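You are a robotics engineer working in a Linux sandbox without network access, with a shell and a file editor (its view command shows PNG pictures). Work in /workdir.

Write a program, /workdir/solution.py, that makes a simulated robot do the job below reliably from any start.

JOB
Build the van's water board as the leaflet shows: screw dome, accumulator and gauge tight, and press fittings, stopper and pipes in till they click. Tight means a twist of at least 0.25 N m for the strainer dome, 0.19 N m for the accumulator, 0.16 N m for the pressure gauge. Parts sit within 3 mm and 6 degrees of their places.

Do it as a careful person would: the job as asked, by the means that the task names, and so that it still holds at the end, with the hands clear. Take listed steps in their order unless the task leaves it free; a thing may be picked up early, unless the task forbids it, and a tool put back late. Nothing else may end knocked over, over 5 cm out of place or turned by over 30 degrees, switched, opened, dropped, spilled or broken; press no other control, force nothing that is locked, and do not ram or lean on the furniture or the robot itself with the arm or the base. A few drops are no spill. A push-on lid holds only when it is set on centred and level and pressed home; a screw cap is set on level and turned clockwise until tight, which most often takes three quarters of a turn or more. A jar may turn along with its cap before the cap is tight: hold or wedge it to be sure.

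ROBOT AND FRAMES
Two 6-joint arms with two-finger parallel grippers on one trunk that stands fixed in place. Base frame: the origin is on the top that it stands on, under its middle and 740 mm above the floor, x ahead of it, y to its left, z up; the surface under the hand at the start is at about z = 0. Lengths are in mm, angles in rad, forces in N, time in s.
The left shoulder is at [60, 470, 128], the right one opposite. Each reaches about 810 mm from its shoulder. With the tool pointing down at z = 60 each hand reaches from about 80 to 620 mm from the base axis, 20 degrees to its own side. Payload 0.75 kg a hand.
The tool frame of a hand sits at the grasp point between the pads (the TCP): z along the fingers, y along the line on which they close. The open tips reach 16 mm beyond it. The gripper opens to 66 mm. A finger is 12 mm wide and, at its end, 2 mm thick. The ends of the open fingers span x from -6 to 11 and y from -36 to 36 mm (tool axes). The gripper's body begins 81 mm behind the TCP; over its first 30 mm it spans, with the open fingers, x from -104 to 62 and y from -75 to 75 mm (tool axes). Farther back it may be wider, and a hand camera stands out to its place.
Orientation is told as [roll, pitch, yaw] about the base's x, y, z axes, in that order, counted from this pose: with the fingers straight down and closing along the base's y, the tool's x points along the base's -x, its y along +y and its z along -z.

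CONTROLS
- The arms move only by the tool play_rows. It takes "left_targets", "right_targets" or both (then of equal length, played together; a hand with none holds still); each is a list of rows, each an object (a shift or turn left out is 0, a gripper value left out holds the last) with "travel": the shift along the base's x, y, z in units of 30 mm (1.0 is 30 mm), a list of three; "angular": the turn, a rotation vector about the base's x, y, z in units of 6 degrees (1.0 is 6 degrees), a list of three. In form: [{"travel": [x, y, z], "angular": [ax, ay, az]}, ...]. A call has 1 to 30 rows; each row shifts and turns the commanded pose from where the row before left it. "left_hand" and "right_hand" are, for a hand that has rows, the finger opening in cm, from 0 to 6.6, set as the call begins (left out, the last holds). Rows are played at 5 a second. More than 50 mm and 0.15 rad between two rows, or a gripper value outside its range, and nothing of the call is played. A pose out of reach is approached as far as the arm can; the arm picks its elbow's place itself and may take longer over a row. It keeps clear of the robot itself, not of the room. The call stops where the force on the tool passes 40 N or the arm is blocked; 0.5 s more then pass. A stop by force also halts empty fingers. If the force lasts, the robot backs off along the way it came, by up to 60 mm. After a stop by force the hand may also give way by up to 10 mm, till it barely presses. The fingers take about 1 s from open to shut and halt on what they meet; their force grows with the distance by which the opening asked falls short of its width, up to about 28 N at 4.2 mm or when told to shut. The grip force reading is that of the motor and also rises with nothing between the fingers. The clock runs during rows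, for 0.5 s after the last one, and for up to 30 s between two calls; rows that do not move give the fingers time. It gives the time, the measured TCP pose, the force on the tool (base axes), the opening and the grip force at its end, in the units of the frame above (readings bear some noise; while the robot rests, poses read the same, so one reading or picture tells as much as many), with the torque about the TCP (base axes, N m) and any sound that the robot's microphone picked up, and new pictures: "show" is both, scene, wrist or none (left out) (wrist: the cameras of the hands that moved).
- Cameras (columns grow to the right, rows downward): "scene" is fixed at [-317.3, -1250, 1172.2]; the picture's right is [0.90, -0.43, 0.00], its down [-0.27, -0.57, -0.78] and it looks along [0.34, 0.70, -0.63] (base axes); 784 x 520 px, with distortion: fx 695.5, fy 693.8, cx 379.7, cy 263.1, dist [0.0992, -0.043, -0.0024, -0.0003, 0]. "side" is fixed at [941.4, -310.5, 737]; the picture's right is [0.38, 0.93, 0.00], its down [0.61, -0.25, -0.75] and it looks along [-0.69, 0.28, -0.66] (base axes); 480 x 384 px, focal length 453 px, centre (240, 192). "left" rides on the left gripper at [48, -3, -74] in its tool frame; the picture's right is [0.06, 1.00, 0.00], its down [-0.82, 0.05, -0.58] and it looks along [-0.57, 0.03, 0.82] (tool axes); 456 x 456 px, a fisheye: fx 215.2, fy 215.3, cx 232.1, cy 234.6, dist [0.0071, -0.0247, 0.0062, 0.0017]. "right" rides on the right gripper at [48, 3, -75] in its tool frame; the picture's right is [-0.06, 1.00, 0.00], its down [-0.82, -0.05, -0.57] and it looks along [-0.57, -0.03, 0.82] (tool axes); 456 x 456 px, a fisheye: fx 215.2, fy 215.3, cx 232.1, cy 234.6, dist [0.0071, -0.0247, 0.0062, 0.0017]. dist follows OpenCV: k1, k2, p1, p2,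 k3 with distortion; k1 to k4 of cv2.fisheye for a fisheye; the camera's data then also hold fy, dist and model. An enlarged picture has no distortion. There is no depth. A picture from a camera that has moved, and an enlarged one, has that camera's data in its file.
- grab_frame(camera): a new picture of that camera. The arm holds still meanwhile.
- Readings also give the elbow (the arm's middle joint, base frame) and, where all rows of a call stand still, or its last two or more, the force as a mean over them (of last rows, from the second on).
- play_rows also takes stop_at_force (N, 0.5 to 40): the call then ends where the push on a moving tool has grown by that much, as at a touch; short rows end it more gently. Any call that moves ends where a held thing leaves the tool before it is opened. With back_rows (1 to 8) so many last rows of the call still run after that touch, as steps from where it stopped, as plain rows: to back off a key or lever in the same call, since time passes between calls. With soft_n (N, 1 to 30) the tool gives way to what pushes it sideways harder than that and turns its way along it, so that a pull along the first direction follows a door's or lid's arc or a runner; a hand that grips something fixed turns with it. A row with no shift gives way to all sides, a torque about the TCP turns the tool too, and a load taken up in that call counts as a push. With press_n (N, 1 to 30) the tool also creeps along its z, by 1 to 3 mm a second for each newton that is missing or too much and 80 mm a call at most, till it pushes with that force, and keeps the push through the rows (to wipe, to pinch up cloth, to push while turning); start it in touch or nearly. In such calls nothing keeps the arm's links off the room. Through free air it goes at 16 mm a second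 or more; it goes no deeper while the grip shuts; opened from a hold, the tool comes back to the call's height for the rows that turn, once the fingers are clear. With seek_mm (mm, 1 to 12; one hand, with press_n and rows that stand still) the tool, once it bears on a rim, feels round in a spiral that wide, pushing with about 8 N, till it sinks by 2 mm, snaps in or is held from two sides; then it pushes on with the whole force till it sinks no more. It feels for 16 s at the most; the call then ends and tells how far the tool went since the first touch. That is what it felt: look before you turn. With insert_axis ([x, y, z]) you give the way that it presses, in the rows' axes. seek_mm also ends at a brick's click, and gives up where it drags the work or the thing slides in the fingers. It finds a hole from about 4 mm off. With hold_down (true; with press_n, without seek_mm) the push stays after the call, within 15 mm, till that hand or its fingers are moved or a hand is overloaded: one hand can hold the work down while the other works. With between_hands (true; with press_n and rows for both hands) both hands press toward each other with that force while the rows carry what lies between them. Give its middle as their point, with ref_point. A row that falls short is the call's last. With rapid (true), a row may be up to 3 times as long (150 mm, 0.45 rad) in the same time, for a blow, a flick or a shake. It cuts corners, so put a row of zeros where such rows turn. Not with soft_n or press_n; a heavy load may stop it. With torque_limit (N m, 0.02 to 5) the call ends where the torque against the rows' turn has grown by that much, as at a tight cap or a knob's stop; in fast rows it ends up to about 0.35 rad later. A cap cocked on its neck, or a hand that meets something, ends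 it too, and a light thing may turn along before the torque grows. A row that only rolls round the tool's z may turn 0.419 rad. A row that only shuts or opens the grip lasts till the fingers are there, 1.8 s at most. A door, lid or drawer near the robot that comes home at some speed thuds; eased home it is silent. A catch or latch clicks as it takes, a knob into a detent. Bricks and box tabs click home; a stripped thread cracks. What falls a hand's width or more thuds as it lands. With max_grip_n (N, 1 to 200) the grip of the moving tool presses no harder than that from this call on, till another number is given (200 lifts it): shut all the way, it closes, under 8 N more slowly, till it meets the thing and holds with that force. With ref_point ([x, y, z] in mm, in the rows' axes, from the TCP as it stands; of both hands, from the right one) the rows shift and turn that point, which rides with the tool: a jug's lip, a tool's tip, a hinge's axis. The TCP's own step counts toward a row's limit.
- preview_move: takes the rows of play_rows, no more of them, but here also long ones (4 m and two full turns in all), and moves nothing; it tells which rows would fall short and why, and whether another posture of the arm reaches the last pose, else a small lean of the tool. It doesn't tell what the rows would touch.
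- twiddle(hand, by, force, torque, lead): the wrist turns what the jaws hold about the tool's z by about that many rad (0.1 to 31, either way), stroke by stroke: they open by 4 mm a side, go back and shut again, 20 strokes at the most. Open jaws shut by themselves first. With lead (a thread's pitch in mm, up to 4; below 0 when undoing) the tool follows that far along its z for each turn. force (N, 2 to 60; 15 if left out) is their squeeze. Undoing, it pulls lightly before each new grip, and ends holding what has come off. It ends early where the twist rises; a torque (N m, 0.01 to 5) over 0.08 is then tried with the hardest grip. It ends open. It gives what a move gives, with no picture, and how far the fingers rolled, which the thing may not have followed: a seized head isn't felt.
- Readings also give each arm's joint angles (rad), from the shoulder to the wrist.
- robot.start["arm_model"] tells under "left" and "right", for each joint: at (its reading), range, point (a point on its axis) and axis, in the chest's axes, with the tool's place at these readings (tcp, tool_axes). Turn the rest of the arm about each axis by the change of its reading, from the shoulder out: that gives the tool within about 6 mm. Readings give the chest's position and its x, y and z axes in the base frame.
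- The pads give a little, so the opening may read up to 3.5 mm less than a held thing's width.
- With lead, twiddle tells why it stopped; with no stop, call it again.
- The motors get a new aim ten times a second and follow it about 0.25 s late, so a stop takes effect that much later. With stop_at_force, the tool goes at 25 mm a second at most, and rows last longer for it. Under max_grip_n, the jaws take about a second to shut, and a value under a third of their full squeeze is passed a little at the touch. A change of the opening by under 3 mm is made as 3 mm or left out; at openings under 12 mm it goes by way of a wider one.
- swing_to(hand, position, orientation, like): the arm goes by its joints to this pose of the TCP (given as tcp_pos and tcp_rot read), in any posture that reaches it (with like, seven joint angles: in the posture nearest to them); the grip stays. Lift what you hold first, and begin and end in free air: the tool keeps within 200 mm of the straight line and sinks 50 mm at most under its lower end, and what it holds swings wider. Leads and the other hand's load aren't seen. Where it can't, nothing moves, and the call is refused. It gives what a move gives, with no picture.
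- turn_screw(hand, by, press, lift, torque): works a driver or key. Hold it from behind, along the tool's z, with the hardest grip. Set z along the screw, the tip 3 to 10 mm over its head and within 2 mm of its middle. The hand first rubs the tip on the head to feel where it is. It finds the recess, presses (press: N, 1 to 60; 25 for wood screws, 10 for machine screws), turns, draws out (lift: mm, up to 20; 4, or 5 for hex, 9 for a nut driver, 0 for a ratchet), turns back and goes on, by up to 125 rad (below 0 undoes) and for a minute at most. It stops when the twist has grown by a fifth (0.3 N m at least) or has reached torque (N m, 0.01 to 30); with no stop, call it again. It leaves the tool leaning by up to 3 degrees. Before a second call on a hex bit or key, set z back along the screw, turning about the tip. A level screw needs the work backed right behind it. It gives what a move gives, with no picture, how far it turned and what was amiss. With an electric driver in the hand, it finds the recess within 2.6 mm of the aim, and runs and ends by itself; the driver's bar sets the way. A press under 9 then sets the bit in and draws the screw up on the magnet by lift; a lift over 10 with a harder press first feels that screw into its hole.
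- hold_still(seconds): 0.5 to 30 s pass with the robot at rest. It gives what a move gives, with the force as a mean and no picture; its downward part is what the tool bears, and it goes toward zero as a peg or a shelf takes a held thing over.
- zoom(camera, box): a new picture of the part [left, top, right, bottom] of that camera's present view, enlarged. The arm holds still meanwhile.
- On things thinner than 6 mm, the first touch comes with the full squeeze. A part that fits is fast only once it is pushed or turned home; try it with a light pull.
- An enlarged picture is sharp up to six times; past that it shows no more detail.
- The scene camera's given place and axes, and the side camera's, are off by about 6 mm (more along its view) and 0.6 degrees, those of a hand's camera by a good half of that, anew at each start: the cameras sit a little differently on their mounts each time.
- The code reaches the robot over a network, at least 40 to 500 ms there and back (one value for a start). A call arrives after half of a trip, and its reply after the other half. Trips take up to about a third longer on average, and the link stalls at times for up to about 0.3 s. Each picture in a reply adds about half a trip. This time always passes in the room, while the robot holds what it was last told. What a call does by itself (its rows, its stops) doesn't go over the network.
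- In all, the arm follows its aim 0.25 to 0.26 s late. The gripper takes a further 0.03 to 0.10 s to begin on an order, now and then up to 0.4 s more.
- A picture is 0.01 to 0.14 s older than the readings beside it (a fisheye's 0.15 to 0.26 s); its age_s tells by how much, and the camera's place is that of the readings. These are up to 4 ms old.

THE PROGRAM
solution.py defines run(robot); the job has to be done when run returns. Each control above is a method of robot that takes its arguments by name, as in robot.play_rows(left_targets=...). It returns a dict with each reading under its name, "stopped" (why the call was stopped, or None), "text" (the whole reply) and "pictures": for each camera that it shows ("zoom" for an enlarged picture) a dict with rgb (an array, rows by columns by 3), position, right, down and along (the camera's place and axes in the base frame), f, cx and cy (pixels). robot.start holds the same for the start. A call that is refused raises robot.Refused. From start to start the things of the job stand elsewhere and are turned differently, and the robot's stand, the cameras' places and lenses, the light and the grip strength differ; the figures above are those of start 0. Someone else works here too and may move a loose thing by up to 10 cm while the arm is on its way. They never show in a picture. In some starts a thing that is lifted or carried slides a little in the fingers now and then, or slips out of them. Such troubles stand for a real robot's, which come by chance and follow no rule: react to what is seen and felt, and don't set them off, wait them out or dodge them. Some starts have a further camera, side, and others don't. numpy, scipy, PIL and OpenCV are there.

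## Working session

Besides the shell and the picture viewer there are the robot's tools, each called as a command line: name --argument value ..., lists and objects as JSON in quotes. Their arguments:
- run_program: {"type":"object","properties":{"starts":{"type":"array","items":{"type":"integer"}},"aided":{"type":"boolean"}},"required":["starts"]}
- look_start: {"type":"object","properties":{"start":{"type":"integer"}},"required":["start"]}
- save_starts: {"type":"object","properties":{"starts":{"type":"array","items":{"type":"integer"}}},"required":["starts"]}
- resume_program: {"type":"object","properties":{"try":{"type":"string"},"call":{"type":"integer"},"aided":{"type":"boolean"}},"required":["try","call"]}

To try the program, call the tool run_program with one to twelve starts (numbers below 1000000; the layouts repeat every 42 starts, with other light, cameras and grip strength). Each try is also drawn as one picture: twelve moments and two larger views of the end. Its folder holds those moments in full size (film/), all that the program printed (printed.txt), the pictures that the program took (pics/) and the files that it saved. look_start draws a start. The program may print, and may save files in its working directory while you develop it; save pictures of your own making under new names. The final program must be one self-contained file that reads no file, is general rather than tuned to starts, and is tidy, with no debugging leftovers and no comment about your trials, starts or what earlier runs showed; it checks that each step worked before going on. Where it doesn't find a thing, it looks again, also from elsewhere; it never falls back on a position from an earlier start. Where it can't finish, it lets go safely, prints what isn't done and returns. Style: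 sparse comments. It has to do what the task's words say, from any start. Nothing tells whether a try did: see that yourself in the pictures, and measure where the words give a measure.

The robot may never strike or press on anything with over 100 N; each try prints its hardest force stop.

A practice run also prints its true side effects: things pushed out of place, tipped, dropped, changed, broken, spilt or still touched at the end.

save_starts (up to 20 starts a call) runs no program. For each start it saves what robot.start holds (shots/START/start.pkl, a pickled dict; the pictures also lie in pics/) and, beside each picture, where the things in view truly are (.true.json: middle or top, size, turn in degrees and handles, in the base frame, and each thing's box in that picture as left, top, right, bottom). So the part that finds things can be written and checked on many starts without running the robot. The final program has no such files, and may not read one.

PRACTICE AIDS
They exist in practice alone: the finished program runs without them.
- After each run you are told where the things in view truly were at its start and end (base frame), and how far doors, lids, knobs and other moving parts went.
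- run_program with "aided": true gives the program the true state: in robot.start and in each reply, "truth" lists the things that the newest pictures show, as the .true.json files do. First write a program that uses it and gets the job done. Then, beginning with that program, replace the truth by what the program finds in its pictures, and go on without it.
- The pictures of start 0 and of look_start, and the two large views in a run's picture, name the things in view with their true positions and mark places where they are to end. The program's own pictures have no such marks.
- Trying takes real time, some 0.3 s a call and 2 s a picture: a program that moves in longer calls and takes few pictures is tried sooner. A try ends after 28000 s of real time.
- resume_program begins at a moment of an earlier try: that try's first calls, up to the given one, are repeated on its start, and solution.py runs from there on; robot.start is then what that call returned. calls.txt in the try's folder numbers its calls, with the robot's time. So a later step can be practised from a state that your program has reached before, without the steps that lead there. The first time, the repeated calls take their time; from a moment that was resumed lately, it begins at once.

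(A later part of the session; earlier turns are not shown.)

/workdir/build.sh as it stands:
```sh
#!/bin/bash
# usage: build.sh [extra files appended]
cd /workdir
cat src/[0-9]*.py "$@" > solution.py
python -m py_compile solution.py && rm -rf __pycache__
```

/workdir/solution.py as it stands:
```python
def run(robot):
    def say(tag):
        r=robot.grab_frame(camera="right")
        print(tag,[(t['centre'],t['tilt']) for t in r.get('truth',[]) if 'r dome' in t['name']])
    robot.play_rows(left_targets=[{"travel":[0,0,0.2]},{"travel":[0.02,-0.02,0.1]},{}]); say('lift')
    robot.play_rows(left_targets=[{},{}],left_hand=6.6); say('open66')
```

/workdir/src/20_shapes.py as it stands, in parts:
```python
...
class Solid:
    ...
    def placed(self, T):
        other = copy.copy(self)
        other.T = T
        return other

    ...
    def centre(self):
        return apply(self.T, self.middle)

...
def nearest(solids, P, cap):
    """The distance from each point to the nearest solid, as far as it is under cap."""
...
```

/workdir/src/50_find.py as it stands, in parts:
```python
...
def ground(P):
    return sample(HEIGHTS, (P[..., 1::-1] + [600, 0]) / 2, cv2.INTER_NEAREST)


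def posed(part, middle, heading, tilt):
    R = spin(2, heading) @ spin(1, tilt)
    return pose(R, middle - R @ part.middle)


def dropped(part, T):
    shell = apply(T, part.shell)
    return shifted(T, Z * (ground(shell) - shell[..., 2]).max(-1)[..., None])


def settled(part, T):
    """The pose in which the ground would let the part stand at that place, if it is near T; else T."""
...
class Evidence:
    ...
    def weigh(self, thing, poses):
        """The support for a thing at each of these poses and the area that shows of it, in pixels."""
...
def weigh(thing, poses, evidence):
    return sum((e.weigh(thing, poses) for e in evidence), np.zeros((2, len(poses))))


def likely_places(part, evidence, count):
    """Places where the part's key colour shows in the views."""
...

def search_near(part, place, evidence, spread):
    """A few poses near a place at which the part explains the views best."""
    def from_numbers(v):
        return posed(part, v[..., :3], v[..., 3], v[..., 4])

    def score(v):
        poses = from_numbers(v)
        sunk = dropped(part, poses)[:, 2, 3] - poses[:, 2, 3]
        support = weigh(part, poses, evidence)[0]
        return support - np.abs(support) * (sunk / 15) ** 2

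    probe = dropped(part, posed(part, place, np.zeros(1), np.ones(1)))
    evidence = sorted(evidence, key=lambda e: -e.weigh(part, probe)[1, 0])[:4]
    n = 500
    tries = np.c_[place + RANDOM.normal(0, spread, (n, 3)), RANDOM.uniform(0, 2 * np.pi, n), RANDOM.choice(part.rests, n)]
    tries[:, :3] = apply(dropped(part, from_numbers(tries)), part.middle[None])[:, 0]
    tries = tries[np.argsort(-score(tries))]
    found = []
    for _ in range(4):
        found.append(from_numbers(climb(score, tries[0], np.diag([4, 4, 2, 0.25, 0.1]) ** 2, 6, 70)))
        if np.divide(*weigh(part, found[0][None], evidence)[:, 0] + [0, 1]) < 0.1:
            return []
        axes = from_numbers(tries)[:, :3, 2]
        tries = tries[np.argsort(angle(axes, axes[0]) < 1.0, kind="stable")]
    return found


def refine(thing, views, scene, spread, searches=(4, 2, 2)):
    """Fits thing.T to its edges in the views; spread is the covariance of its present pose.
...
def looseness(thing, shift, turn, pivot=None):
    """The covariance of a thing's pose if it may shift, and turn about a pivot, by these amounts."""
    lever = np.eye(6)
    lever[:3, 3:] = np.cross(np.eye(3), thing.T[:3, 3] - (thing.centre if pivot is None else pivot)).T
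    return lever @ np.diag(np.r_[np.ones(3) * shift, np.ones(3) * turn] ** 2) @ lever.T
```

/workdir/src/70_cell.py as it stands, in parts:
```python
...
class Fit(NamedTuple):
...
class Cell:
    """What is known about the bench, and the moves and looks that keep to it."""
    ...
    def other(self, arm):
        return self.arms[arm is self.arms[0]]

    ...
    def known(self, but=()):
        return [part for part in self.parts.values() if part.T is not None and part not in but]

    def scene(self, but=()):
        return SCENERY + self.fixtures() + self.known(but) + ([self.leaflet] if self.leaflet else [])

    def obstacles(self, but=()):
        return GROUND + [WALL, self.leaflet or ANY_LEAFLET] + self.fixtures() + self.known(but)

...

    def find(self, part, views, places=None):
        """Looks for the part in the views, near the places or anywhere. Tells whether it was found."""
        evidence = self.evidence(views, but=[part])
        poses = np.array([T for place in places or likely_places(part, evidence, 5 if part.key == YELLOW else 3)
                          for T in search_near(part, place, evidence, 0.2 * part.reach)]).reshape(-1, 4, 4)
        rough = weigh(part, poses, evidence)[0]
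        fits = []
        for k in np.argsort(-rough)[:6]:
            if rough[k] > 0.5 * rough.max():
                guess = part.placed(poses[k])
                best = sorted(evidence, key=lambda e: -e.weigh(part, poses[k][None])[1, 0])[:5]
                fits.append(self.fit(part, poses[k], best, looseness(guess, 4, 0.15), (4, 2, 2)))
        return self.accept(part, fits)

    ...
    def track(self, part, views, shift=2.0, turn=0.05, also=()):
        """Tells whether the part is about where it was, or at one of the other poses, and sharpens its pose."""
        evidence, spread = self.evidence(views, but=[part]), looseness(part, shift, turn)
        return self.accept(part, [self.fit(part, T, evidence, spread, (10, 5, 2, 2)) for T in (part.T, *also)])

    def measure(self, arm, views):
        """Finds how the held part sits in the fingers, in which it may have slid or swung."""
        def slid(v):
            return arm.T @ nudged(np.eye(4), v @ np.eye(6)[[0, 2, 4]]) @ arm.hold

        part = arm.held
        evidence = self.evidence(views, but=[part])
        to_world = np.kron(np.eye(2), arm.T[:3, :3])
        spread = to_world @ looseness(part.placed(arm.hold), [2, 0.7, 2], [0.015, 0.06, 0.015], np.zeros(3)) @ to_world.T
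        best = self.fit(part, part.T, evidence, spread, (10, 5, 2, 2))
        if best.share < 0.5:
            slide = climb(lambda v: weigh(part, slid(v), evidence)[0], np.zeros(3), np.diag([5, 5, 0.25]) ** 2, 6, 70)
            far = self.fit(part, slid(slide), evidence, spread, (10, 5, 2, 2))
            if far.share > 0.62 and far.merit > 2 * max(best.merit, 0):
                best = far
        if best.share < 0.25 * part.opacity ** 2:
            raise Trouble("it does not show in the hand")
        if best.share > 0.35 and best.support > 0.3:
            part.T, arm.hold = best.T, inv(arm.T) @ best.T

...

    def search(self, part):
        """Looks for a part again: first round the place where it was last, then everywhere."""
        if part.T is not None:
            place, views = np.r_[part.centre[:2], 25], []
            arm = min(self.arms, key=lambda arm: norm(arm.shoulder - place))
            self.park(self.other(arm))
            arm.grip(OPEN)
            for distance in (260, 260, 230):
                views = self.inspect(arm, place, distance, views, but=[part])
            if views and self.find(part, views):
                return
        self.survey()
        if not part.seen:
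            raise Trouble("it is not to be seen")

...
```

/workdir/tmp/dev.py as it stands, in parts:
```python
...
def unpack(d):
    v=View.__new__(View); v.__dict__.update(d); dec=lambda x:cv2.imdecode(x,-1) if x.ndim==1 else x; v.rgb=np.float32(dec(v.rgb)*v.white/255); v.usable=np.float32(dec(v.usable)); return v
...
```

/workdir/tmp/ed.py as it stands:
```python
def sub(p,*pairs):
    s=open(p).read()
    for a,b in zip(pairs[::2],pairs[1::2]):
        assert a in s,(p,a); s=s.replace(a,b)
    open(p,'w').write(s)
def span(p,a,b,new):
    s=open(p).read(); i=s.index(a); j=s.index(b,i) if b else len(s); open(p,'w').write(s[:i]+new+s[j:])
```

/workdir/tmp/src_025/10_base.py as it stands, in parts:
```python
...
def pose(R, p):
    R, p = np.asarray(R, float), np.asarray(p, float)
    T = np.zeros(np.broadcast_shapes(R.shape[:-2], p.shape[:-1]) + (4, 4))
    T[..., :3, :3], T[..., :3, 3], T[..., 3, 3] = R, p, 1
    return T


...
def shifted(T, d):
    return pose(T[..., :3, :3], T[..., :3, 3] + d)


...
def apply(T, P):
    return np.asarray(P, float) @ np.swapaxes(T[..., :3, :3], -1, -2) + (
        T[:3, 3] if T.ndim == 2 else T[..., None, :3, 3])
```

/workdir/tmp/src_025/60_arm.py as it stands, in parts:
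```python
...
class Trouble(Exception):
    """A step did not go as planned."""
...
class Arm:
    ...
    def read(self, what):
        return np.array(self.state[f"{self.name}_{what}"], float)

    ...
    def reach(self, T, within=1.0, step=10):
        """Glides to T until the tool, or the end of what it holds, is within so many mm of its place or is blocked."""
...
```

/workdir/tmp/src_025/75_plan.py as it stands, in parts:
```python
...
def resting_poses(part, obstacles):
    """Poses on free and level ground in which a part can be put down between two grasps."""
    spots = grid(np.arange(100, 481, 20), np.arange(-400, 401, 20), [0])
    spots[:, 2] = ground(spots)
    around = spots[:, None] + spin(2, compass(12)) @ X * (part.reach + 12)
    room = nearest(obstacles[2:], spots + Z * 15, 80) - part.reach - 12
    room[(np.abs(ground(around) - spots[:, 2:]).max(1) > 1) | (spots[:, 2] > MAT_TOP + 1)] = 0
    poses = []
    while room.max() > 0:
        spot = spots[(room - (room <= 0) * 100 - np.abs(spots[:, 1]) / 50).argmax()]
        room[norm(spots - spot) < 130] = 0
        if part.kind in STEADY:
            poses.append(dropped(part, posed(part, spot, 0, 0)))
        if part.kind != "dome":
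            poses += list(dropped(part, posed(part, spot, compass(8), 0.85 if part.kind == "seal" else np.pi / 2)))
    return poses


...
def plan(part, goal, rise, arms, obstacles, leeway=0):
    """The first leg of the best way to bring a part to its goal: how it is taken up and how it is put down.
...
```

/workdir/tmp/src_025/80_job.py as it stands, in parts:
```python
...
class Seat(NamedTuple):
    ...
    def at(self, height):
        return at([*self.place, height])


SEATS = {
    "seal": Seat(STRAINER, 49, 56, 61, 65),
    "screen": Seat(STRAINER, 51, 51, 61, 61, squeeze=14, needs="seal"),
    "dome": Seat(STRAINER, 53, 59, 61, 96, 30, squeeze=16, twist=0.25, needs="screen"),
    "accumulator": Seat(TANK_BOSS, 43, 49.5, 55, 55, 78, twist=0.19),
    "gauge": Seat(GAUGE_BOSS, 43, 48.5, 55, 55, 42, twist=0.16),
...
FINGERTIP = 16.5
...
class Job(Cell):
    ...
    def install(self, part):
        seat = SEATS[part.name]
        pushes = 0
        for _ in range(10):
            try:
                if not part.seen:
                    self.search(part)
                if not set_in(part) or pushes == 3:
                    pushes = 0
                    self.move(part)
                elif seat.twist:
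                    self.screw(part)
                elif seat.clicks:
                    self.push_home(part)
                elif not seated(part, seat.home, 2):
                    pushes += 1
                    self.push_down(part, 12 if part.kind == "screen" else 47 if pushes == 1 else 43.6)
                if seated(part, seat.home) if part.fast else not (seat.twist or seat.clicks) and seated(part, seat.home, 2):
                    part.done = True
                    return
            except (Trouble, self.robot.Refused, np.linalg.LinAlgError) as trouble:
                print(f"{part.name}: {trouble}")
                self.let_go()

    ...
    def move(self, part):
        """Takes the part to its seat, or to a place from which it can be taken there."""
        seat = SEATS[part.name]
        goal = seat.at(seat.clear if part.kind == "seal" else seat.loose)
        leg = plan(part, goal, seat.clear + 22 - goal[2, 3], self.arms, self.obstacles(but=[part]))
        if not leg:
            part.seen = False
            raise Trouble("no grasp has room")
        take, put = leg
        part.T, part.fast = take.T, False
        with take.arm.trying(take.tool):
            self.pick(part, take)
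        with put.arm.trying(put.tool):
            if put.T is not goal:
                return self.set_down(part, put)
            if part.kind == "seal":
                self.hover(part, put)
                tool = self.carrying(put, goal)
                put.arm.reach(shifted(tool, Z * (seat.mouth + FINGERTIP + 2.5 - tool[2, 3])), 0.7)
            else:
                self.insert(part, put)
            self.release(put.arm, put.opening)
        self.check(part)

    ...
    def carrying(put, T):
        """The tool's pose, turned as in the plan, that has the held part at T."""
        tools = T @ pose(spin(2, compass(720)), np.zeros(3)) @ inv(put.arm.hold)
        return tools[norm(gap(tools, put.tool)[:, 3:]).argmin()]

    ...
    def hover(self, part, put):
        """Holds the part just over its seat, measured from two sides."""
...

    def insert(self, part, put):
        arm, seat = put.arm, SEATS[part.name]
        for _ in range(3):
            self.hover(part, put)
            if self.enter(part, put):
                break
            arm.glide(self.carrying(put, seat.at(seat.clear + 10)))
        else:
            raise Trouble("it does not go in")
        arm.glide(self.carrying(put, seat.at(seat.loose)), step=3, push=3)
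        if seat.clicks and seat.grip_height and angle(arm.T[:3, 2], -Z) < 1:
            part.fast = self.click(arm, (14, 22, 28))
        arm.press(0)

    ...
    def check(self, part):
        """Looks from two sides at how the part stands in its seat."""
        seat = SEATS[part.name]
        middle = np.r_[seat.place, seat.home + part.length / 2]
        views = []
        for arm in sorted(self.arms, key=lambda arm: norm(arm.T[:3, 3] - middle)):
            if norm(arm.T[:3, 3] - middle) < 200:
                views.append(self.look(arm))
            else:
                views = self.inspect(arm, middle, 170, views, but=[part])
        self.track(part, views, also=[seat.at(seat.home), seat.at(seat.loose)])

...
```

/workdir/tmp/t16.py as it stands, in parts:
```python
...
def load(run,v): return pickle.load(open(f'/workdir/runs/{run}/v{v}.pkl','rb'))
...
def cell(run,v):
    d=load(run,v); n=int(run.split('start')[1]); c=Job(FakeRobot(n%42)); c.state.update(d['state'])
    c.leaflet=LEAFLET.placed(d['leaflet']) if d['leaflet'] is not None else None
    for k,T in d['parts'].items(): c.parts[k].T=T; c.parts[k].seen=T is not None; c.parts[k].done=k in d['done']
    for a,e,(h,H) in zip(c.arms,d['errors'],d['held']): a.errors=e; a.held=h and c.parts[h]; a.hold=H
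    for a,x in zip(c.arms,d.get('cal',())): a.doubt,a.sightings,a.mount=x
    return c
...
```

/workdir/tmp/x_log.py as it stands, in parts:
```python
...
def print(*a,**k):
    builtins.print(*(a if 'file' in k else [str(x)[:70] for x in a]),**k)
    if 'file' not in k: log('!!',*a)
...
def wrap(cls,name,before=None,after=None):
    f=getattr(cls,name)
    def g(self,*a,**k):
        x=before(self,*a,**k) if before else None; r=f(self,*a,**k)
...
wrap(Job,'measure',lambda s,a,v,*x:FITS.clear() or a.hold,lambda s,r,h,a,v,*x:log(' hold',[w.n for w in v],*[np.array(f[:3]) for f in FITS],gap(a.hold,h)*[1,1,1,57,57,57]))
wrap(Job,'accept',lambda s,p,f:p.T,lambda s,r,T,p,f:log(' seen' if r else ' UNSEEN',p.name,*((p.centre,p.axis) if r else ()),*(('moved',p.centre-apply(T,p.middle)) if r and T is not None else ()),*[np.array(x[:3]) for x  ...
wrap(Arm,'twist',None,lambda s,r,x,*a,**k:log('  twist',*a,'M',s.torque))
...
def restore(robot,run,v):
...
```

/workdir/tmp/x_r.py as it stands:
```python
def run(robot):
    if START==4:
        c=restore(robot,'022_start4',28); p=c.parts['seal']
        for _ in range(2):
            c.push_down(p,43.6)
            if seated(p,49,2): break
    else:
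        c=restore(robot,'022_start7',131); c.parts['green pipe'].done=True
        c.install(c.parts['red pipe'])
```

View /workdir/tmp/a.png

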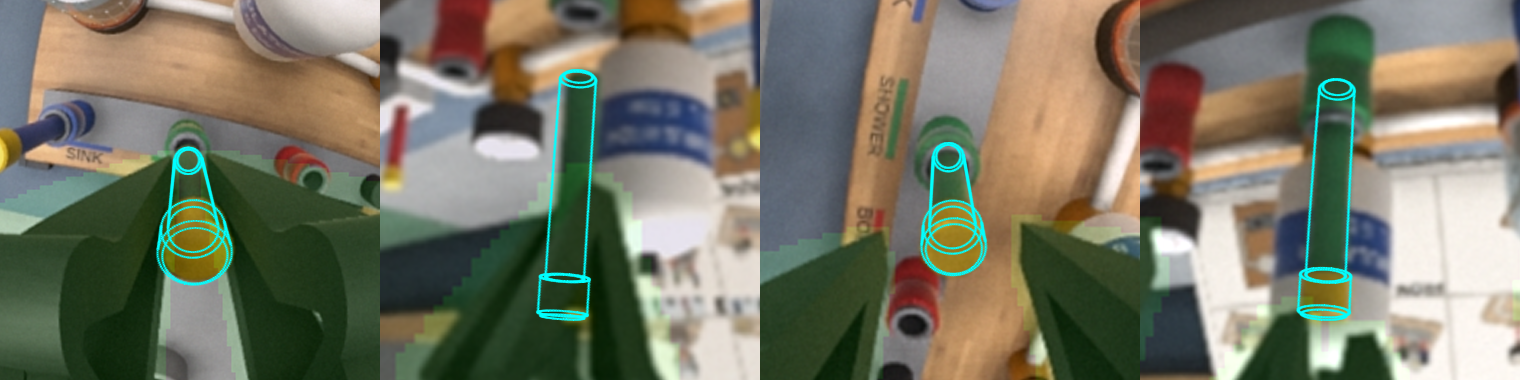

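```bash
cd /workdir; python - <<'E'
exec(open('tmp/ed.py').read())
span('src/70_cell.py','    def find(self','    def measure(','''    def find(self, part, views, also=()):
        """Looks for the part anywhere on the bench and at the further poses. Tells whether it was found."""
        evidence = self.evidence(views, but=[part])
        poses = np.reshape([*also, *(T for place in likely_places(part, evidence, 5 if part.key == YELLOW else 3)
                                     for T in search_near(part, place, evidence, 0.2 * part.reach))], (-1, 4, 4))
        alike = [other for other in self.parts.values() if other.kind == part.kind]
        rough = weigh(part, poses, evidence)[0]
        fits = []
        for k in np.argsort(-rough)[:6]:
            if rough[k] > 0.5 * rough.max() or k < len(also):
                best = sorted(evidence, key=lambda e: -e.weigh(part, poses[k][None])[1, 0])[:5]
                fit = self.fit(part, poses[k], best, looseness(part.placed(poses[k]), 4, 0.15), (4, 2, 2))
                if max(alike, key=lambda other: weigh(other, fit.T[None], best)[0, 0]) is part:
                    fits.append(fit)
        return self.accept(part, fits)

    def fit(self, part, T, evidence, spread, searches=(10, 5, 2, 2)):
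        guess = part.placed(T)
        share = refine(guess, [e.view for e in evidence], self.scene(but=[part]), spread * part.opacity ** 2, searches)
        support, area = weigh(part, guess.T[None], evidence)[:, 0]
        sunk = max(dropped(part, guess.T)[2, 3] - guess.T[2, 3] - 2, 0) * (guess.centre[2] < 45)
        return Fit(support / np.sqrt(area + 1) * share ** 2 / (1 + min(sunk, 6) / 3), share,
                   support / (area + 50) / part.opacity ** 1.5, guess.T)

    @staticmethod
    def accept(part, fits, faint=False):
        least_share, least_support = (0.3, -0.8) if faint else (0.4, 0.5)
        best = max(fits, key=lambda fit: fit.merit, default=None)
        part.seen = best is not None and best.share > least_share and best.support > least_support
        if part.seen:
            part.T = settled(part, best.T) if part.opacity < 1 else best.T
        return part.seen

    def track(self, part, views, shift=2.0, turn=0.05, also=()):
        """Tells whether the part is about where it was, or at one of the other poses, and sharpens its pose."""
        evidence, spread = self.evidence(views, but=[part]), looseness(part, shift, turn)
        return self.accept(part, [self.fit(part, T, evidence, spread) for T in (part.T, *also)], part.opacity < 1)

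''')
sub('src/70_cell.py',"evidence, spread, (10, 5, 2, 2))","evidence, spread)","def search(self, part):","def search(self, part, also):","self.find(part, views):\n                return","self.find(part, views, also):\n                return")
sub('src/80_job.py',"self.search(part)","self.search(part, seat.poses)","also=[seat.at(seat.home), seat.at(seat.loose)]","also=seat.poses",
"        return at([*self.place, height])\n","""        return at([*self.place, height])

    @property
    def poses(self):
        return self.at(self.home), self.at(self.loose)
""",
"""            if part.kind == "seal":
                self.hover(part, put)
                tool = self.carrying(put, goal)
                put.arm.reach(shifted(tool, Z * (seat.mouth + FINGERTIP + 2.5 - tool[2, 3])), 0.7)
""","""            if part.kind in ("seal", "dome"):
                self.lower_over_neck(part, put)
""","    def insert(self",'''    def lower_over_neck(self, part, put):
        """Brings the part so low that neither it nor the fingertips quite touch the neck."""
        seat = SEATS[part.name]
        self.hover(part, put)
        tool = self.carrying(put, seat.at(seat.mouth + 2.5))
        if put.arm.reach(shifted(tool, Z * max(seat.mouth + 2.5 + FINGERTIP - tool[2, 3], 0)), 0.7, step=7) > 5:
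            raise Trouble("it does not go over the neck")

    def insert(self''')
E
cd tmp; python t21.py | cut -c1-150; cat > t22.py <<'E'
from t16 import *
run='025_start51'; vs=(122,123)
c=cell(run,vs[-1]); p=c.parts['green pipe']; F=[]; f0=c.fit; c.fit=lambda *a:F.append(f0(*a)) or F[-1]
try: c.measure(c.arms[1],[unpack(load(run,v)['view']) for v in vs])
except Trouble as e: print(e)
print([np.array(f[:3]) for f in F]); F.clear()
vs=(133,134,135); c=cell(run,vs[-1]); p=c.parts['green pipe']; f0=c.fit; c.fit=lambda *a:F.append(f0(*a)) or F[-1]
print(c.find(p,[unpack(load(run,v)['view']) for v in vs],SEATS[p.name].poses),p.centre,[np.array(f[:3]) for f in F])
E
python t22.py; cd ..; grep -h '^ hold' runs/025_*/dbg.txt | sed -E 's/ hold \[[0-9, ]*\] \[[-0-9.]* ([.0-9]*) ([-.0-9]*)\].*/\1 \2/' | sort -n | head -24 | tr '\n' '|'
```

```text
1 [-2.5 -0.4 -2.5] [-0.68  0.67  0.29] [3.08 0.51 0.88] | 1 [-2.3  0.2 -2.4] [-0.69  0.66  0.3 ] [-1.46  0.5  -0.39] | 
1 [-0.5  4.8  0.5] [-0.72  0.55  0.42] [5.58 0.49 1.08] | 1 [-1.5  3.3  0.6] [-0.72  0.56  0.41] [0.69 0.42 0.2 ] | 
1 [-0.1  1.   1.4] [-0.76  0.4   0.51] [4.63 0.45 1.2 ] | 1 [-0.5  0.4  1.4] [-0.75  0.41  0.51] [1.82 0.47 0.95] | 
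find miss 0 mean [ 0.4  0.4 -0.1 -0.2] rms [1.  1.  0.1 0.8] max [2.8 2.5 0.5 2.8] share [0.63 0.71 0.76] sup [1.01 1.69 1.93]
pick miss 0 mean [ 0.4 -0.  -0.1 -0.3] rms [0.8 0.6 0.1 1. ] max [1.8 1.3 0.5 4. ] share [0.36 0.55 0.7 ] sup [1.57 3.91 4.31]
hold1 miss 0 mean [-0.5  0.4 -0.5 -1.5] rms [1.  0.7 1.6 1.9] max [2.1 1.7 3.2 3.5] share [0.37 0.46 0.54] sup [1.31 1.47 2.46]
hold2 miss 0 mean [-0.4  0.4 -0.9 -0.3] rms [0.9 0.7 1.1 1.3] max [1.8 1.9 2.5 3.2] share [0.47 0.51 0.58] sup [0.69 2.18 2.76]
tip miss 4 mean [-1.1  0.4 -0.8  1.8] rms [1.7 0.7 1.2 2.1] max [3.  1.1 2.5 3.7] share [0. 0. 0.] sup [0. 0. 0.]
check miss 0 mean [ 0.   0.2 -0.6  1.1] rms [0.7 0.5 0.8 1.2] max [1.2 0.9 1.5 2.2] share [0.61 0.66 0.72] sup [2.89 3.4  3.69]
[array([11.22,  0.62,  0.63])]
True [293.53  36.21 119.5 ] [array([32.57,  0.85,  1.48]), array([34.09,  0.86,  1.49])]
.27 .51|.28 1.1|.30 .84|.32 .67|.35 1.2|.36 .57|.37 1.8|.41 .39|.43 1.1|.43 1.4|.46 .96|.47 1.6|.48 .68|.48 .68|.48 1.1|.49 .62|.49 .88|.49 1.1|.49 1.5|.50 .50|.50 .54|.50 .60|.50 .98|.50 1.2|
```

```bash
cd /workdir; sed -n 108,114p runs/025_start60/calls.txt | cut -c1-100; cat > tmp/x_r.py <<'E'

def run(robot):
    c=restore(robot,'025_start60',38); p=c.parts['dome']; p.seen=False
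    try: c.install(p)
    except Abort: pass
E
./build.sh tmp/x_log.py tmp/x_r.py
```

```text
108 236.2 s play_rows
109 237.6 s play_rows
110 239.6 s play_rows
111 239.9 s grab_frame
112 240.4 s grab_frame
113 244.9 s play_rows
114 248.2 s play_rows
```

resume_program --try "025_start60" --call 112

```text
start 60: the program crashed; ended at 294 s after 26 calls; force stops 0; side effects: none; picture: runs/032_start60/film.png
truly, at the start (base frame, mm): dome seal middle [325.0, 230.0, 19.0], turned -90.0 degrees; strainer screen middle [198.0, 201.0, 31.0], turned -64.0 degrees; strainer dome middle [483.0, 364.0, 31.0], turned -74.0 degrees; accumulator middle [255.0, 312.0, 36.0], turned -64.0 degrees; pressure gauge middle [345.0, 372.0, 32.0], turned -78.0 degrees; check fitting middle [465.0, -383.0, 21.0], turned -16.0 degrees; pipe tail middle [380.0, -320.0, 49.0], turned -90.0 degrees; check fitting middle [192.0, -363.0, 21.0], turned 173.0 degrees; pipe tail middle [380.0, -390.0, 49.0], turned -90.0 degrees; check fitting middle [377.0, -455.0, 20.0], turned -126.0 degrees; pipe tail middle [380.0, -250.0, 49.0], turned -90.0 degrees; port stopper middle [545.0, -232.0, 11.0], turned 30.0 degrees; manifold plate middle [340.0, -20.0, 36.0], turned -90.0 degrees; water kit board middle [330.0, -20.0, 15.0], turned -90.0 degrees; water board leaflet middle [607.0, 1.0, 133.0], turned -90.0 degrees
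truly, at the end (base frame, mm): dome seal middle [382.0, 88.0, 51.0], turned 106.0 degrees; strainer screen middle [382.0, 88.0, 73.0], turned 37.0 degrees; strainer dome middle [485.0, 10.0, 31.0], turned 43.0 degrees; accumulator middle [255.0, 312.0, 36.0], turned -64.0 degrees; pressure gauge middle [345.0, 372.0, 32.0], turned -78.0 degrees; check fitting middle [465.0, -383.0, 21.0], turned -15.0 degrees; pipe tail middle [380.0, -320.0, 49.0], turned -90.0 degrees; check fitting middle [192.0, -363.0, 21.0], turned 173.0 degrees; pipe tail middle [380.0, -390.0, 49.0], turned -90.0 degrees; check fitting middle [377.0, -455.0, 19.0], turned -126.0 degrees; pipe tail middle [380.0, -250.0, 49.0], turned -90.0 degrees; port stopper middle [545.0, -232.0, 11.0], turned 30.0 degrees; manifold plate middle [340.0, -20.0, 36.0], turned -90.0 degrees; water kit board middle [330.0, -20.0, 15.0], turned -90.0 degrees; water board leaflet middle [607.0, 1.0, 133.0], turned -90.0 degrees
Traceback (most recent call last):
  File "solution.py", line 1974, in run
    try: c.install(p)
         ~~~~~~~~~^^^
  File "solution.py", line 1930, in g
    x=before(self,*a,**k) if before else None; r=f(self,*a,**k)
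                                                 ~^^^^^^^^^^^^^
  File "solution.py", line 1930, in g
    x=before(self,*a,**k) if before else None; r=f(self,*a,**k)
                                                 ~^^^^^^^^^^^^^
  File "solution.py", line 1603, in install
    self.search(part, seat.poses)
    ~~~~~~~~~~~^^^^^^^^^^^^^^^^^^
  File "solution.py", line 1930, in g
    x=before(self,*a,**k) if before else None; r=f(self,*a,**k)
                                                 ~^^^^^^^^^^^^^
  File "solution.py", line 1327, in search
    self.survey()
    ~~~~~~~~~~~^^
  File "solution.py", line 1296, in survey
    self.find(part, views)
    ~~~~~~~~~^^^^^^^^^^^^^
  File "solution.py", line 1236, in find
    return self.accept(part, fits)
           ~~~~~~~~~~~^^^^^^^^^^^^
  File "solution.py", line 1930, in g
    x=before(self,*a,**k) if before else None; r=f(self,*a,**k)
                                                 ~^^^^^^^^^^^^^
  File "solution.py", line 1249, in accept
    best = max(fits, key=lambda fit: fit.merit, default=None)
TypeError: 'Part' object is not iterable
```

```bash
cd /workdir; python - <<'E'
exec(open('tmp/ed.py').read())
sub('tmp/x_log.py',"wrap(Job,'accept',lambda s,p,f:p.T,lambda s,r,T,p,f:","Job.accept=lambda s,*a:Cell.accept(*a)\nwrap(Job,'accept',lambda s,p,f,*x:p.T,lambda s,r,T,p,f,*x:")
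E
./build.sh tmp/x_log.py tmp/x_r.py
```

```text
(no output)
```

resume_program --try "025_start60" --call 112

```text
start 60: the program ran to its end; ended at 556 s after 130 calls; force stops 0; side effects: none; picture: runs/033_start60/film.png
truly, at the start (base frame, mm): dome seal middle [325.0, 230.0, 19.0], turned -90.0 degrees; strainer screen middle [198.0, 201.0, 31.0], turned -64.0 degrees; strainer dome middle [483.0, 364.0, 31.0], turned -74.0 degrees; accumulator middle [255.0, 312.0, 36.0], turned -64.0 degrees; pressure gauge middle [345.0, 372.0, 32.0], turned -78.0 degrees; check fitting middle [465.0, -383.0, 21.0], turned -16.0 degrees; pipe tail middle [380.0, -320.0, 49.0], turned -90.0 degrees; check fitting middle [192.0, -363.0, 21.0], turned 173.0 degrees; pipe tail middle [380.0, -390.0, 49.0], turned -90.0 degrees; check fitting middle [377.0, -455.0, 20.0], turned -126.0 degrees; pipe tail middle [380.0, -250.0, 49.0], turned -90.0 degrees; port stopper middle [545.0, -232.0, 11.0], turned 30.0 degrees; manifold plate middle [340.0, -20.0, 36.0], turned -90.0 degrees; water kit board middle [330.0, -20.0, 15.0], turned -90.0 degrees; water board leaflet middle [607.0, 1.0, 133.0], turned -90.0 degrees
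truly, at the end (base frame, mm): dome seal middle [382.0, 88.0, 51.0], turned 106.0 degrees; strainer screen middle [382.0, 89.0, 73.0], turned 37.0 degrees; strainer dome middle [381.0, 88.0, 78.0], turned 68.0 degrees; accumulator middle [255.0, 312.0, 36.0], turned -64.0 degrees; pressure gauge middle [345.0, 372.0, 32.0], turned -78.0 degrees; check fitting middle [465.0, -383.0, 21.0], turned -15.0 degrees; pipe tail middle [380.0, -320.0, 49.0], turned -90.0 degrees; check fitting middle [192.0, -363.0, 21.0], turned 173.0 degrees; pipe tail middle [380.0, -390.0, 49.0], turned -90.0 degrees; check fitting middle [377.0, -456.0, 19.0], turned -127.0 degrees; pipe tail middle [380.0, -250.0, 49.0], turned -90.0 degrees; port stopper middle [545.0, -232.0, 11.0], turned 30.0 degrees; manifold plate middle [340.0, -20.0, 36.0], turned -90.0 degrees; water kit board middle [330.0, -20.0, 15.0], turned -90.0 degrees; water board leaflet middle [607.0, 1.0, 133.0], turned -90.0 degrees
```

```bash
cd /workdir; grep -vE '^ *(#|look|press|twist)' runs/033_start60/dbg.txt | grep -E 'dome|hold' | cut -c1-150 | head -50
```

```text
INSTALL dome
SEARCH dome
 seen dome [483.6 32.4 29.7] [-.78 .57 .28] [4.7 .50 1.0] [4.2 .49 .98]
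PICK dome left tilt 23.9 at 30.0 open 66.0 [503.0 18.3 22.8] [-.78 .57 .28]
 seen dome [483.7 32.3 29.8] [-.79 .55 .27] moved [.13 -.14 .01] [-2.4 .56 -.35]
HOVER dome left tilt 50.0 at 30.0 open 66.0 [382.0 108.0 59.0] [.00 .00 1.0]
 hold [14, 15] [14.6 .41 2.4] [24.7 .49 2.8] [-.72 -.00 -.82 .20 -.74 .28]
 hold [16, 17] [26.8 .47 3.4] [18.7 .37 3.8] [-1.7 .04 -.96 .18 -1.1 .24]
CHECK dome
 seen dome [381.9 108.8 83.3] [-.01 -.02 1.0] moved [-.60 1.2 -5.1] [48.7 .79 3.2] [34.2 .64 3.4]
SCREW dome
CHECK dome
 seen dome [381.6 109.1 76.8] [.01 -.05 1.0] moved [-.32 .32 -6.5] [24.9 .63 3.0] [18.3 .58 2.6]
END dome True real 450 cpu 30
```

```bash
cd /workdir/tmp; cat > t23.py <<'E'
from t16 import *
from multiprocessing import Pool
def one(a):
    name,tilt=a; run='025_start45'
    v=1+[i for i in range(15,200) if os.path.exists(f'../runs/{run}/v{i}.pkl') and any(h==name for h,_ in load(run,i)['held'])][0]-2
    c=cell(run,v); p=c.parts[name]; s=SEATS[name]; rng=np.random.default_rng(1); out=''
    while len(out)<6:
        P=np.array([rng.uniform(170,490),rng.uniform(-420,420),0]); T=dropped(p,posed(p,P,rng.uniform(0,6.28),tilt))
        if apply(T,p.shell)[:,2].min()>28 or nearest(c.known(but=[p])+[c.leaflet],apply(T,p.shell),5).min()<1 or apply(T,p.shell)[:,2].min()>ground(P)+1: continue
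        p.T=T; g=s.at(s.clear if p.kind=='seal' else s.loose)
        leg=plan(p,g,s.clear+22-g[2,3],c.arms,c.obstacles(but=[p])); out+='-' if not leg else '1' if leg[1].T is g else '2'
    return f'{name} {np.degrees(tilt):.0f}: {out}'
print(*Pool(2).map(one,[(p.name,t) for p in kit() if p.name[:3] not in('blu','red') for t in set(p.rests)]),sep=' | ')
E
time python t23.py
```

```text
accumulator 0: 111111 | accumulator 92: 111111 | accumulator 103: 111111 | seal 0: 111111 | seal 45: 111111 | seal 85: 111111 | screen 0: 111111 | screen 90: 111211 | green fitting 0: 111111 | green fitting 90: 111212 | green fitting 180: 222222 | green pipe 0: 111111 | green pipe 90: 11111- | green pipe 160: 222222 | gauge 0: 111111 | gauge 58: 11-111 | gauge 180: 22222- | gauge 90: 111121 | stopper 0: 111111 | stopper 90: 111221 | stopper 180: 222222 | dome 0: 111111 | dome 78: 111111 | dome 17: 111111 | dome 180: ------ | dome 90: 111111
real	1m21.211s
user	2m23.935s
sys	0m2.384s
```

```bash
cd /workdir; python - <<'E'
exec(open('tmp/ed.py').read())
sub('src/75_plan.py','''        if part.kind != "dome":
            poses += list(''','''        poses += list(''')
E
cd tmp; sed -i "s/if p.name\[:3\] not in('blu','red')/if p.name=='dome'/" t23.py; python t23.py; cd ..; ./build.sh tmp/x_log.py
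```

```text
dome 0: 111111 | dome 78: 111111 | dome 17: 111111 | dome 180: 222222 | dome 90: 111111
```

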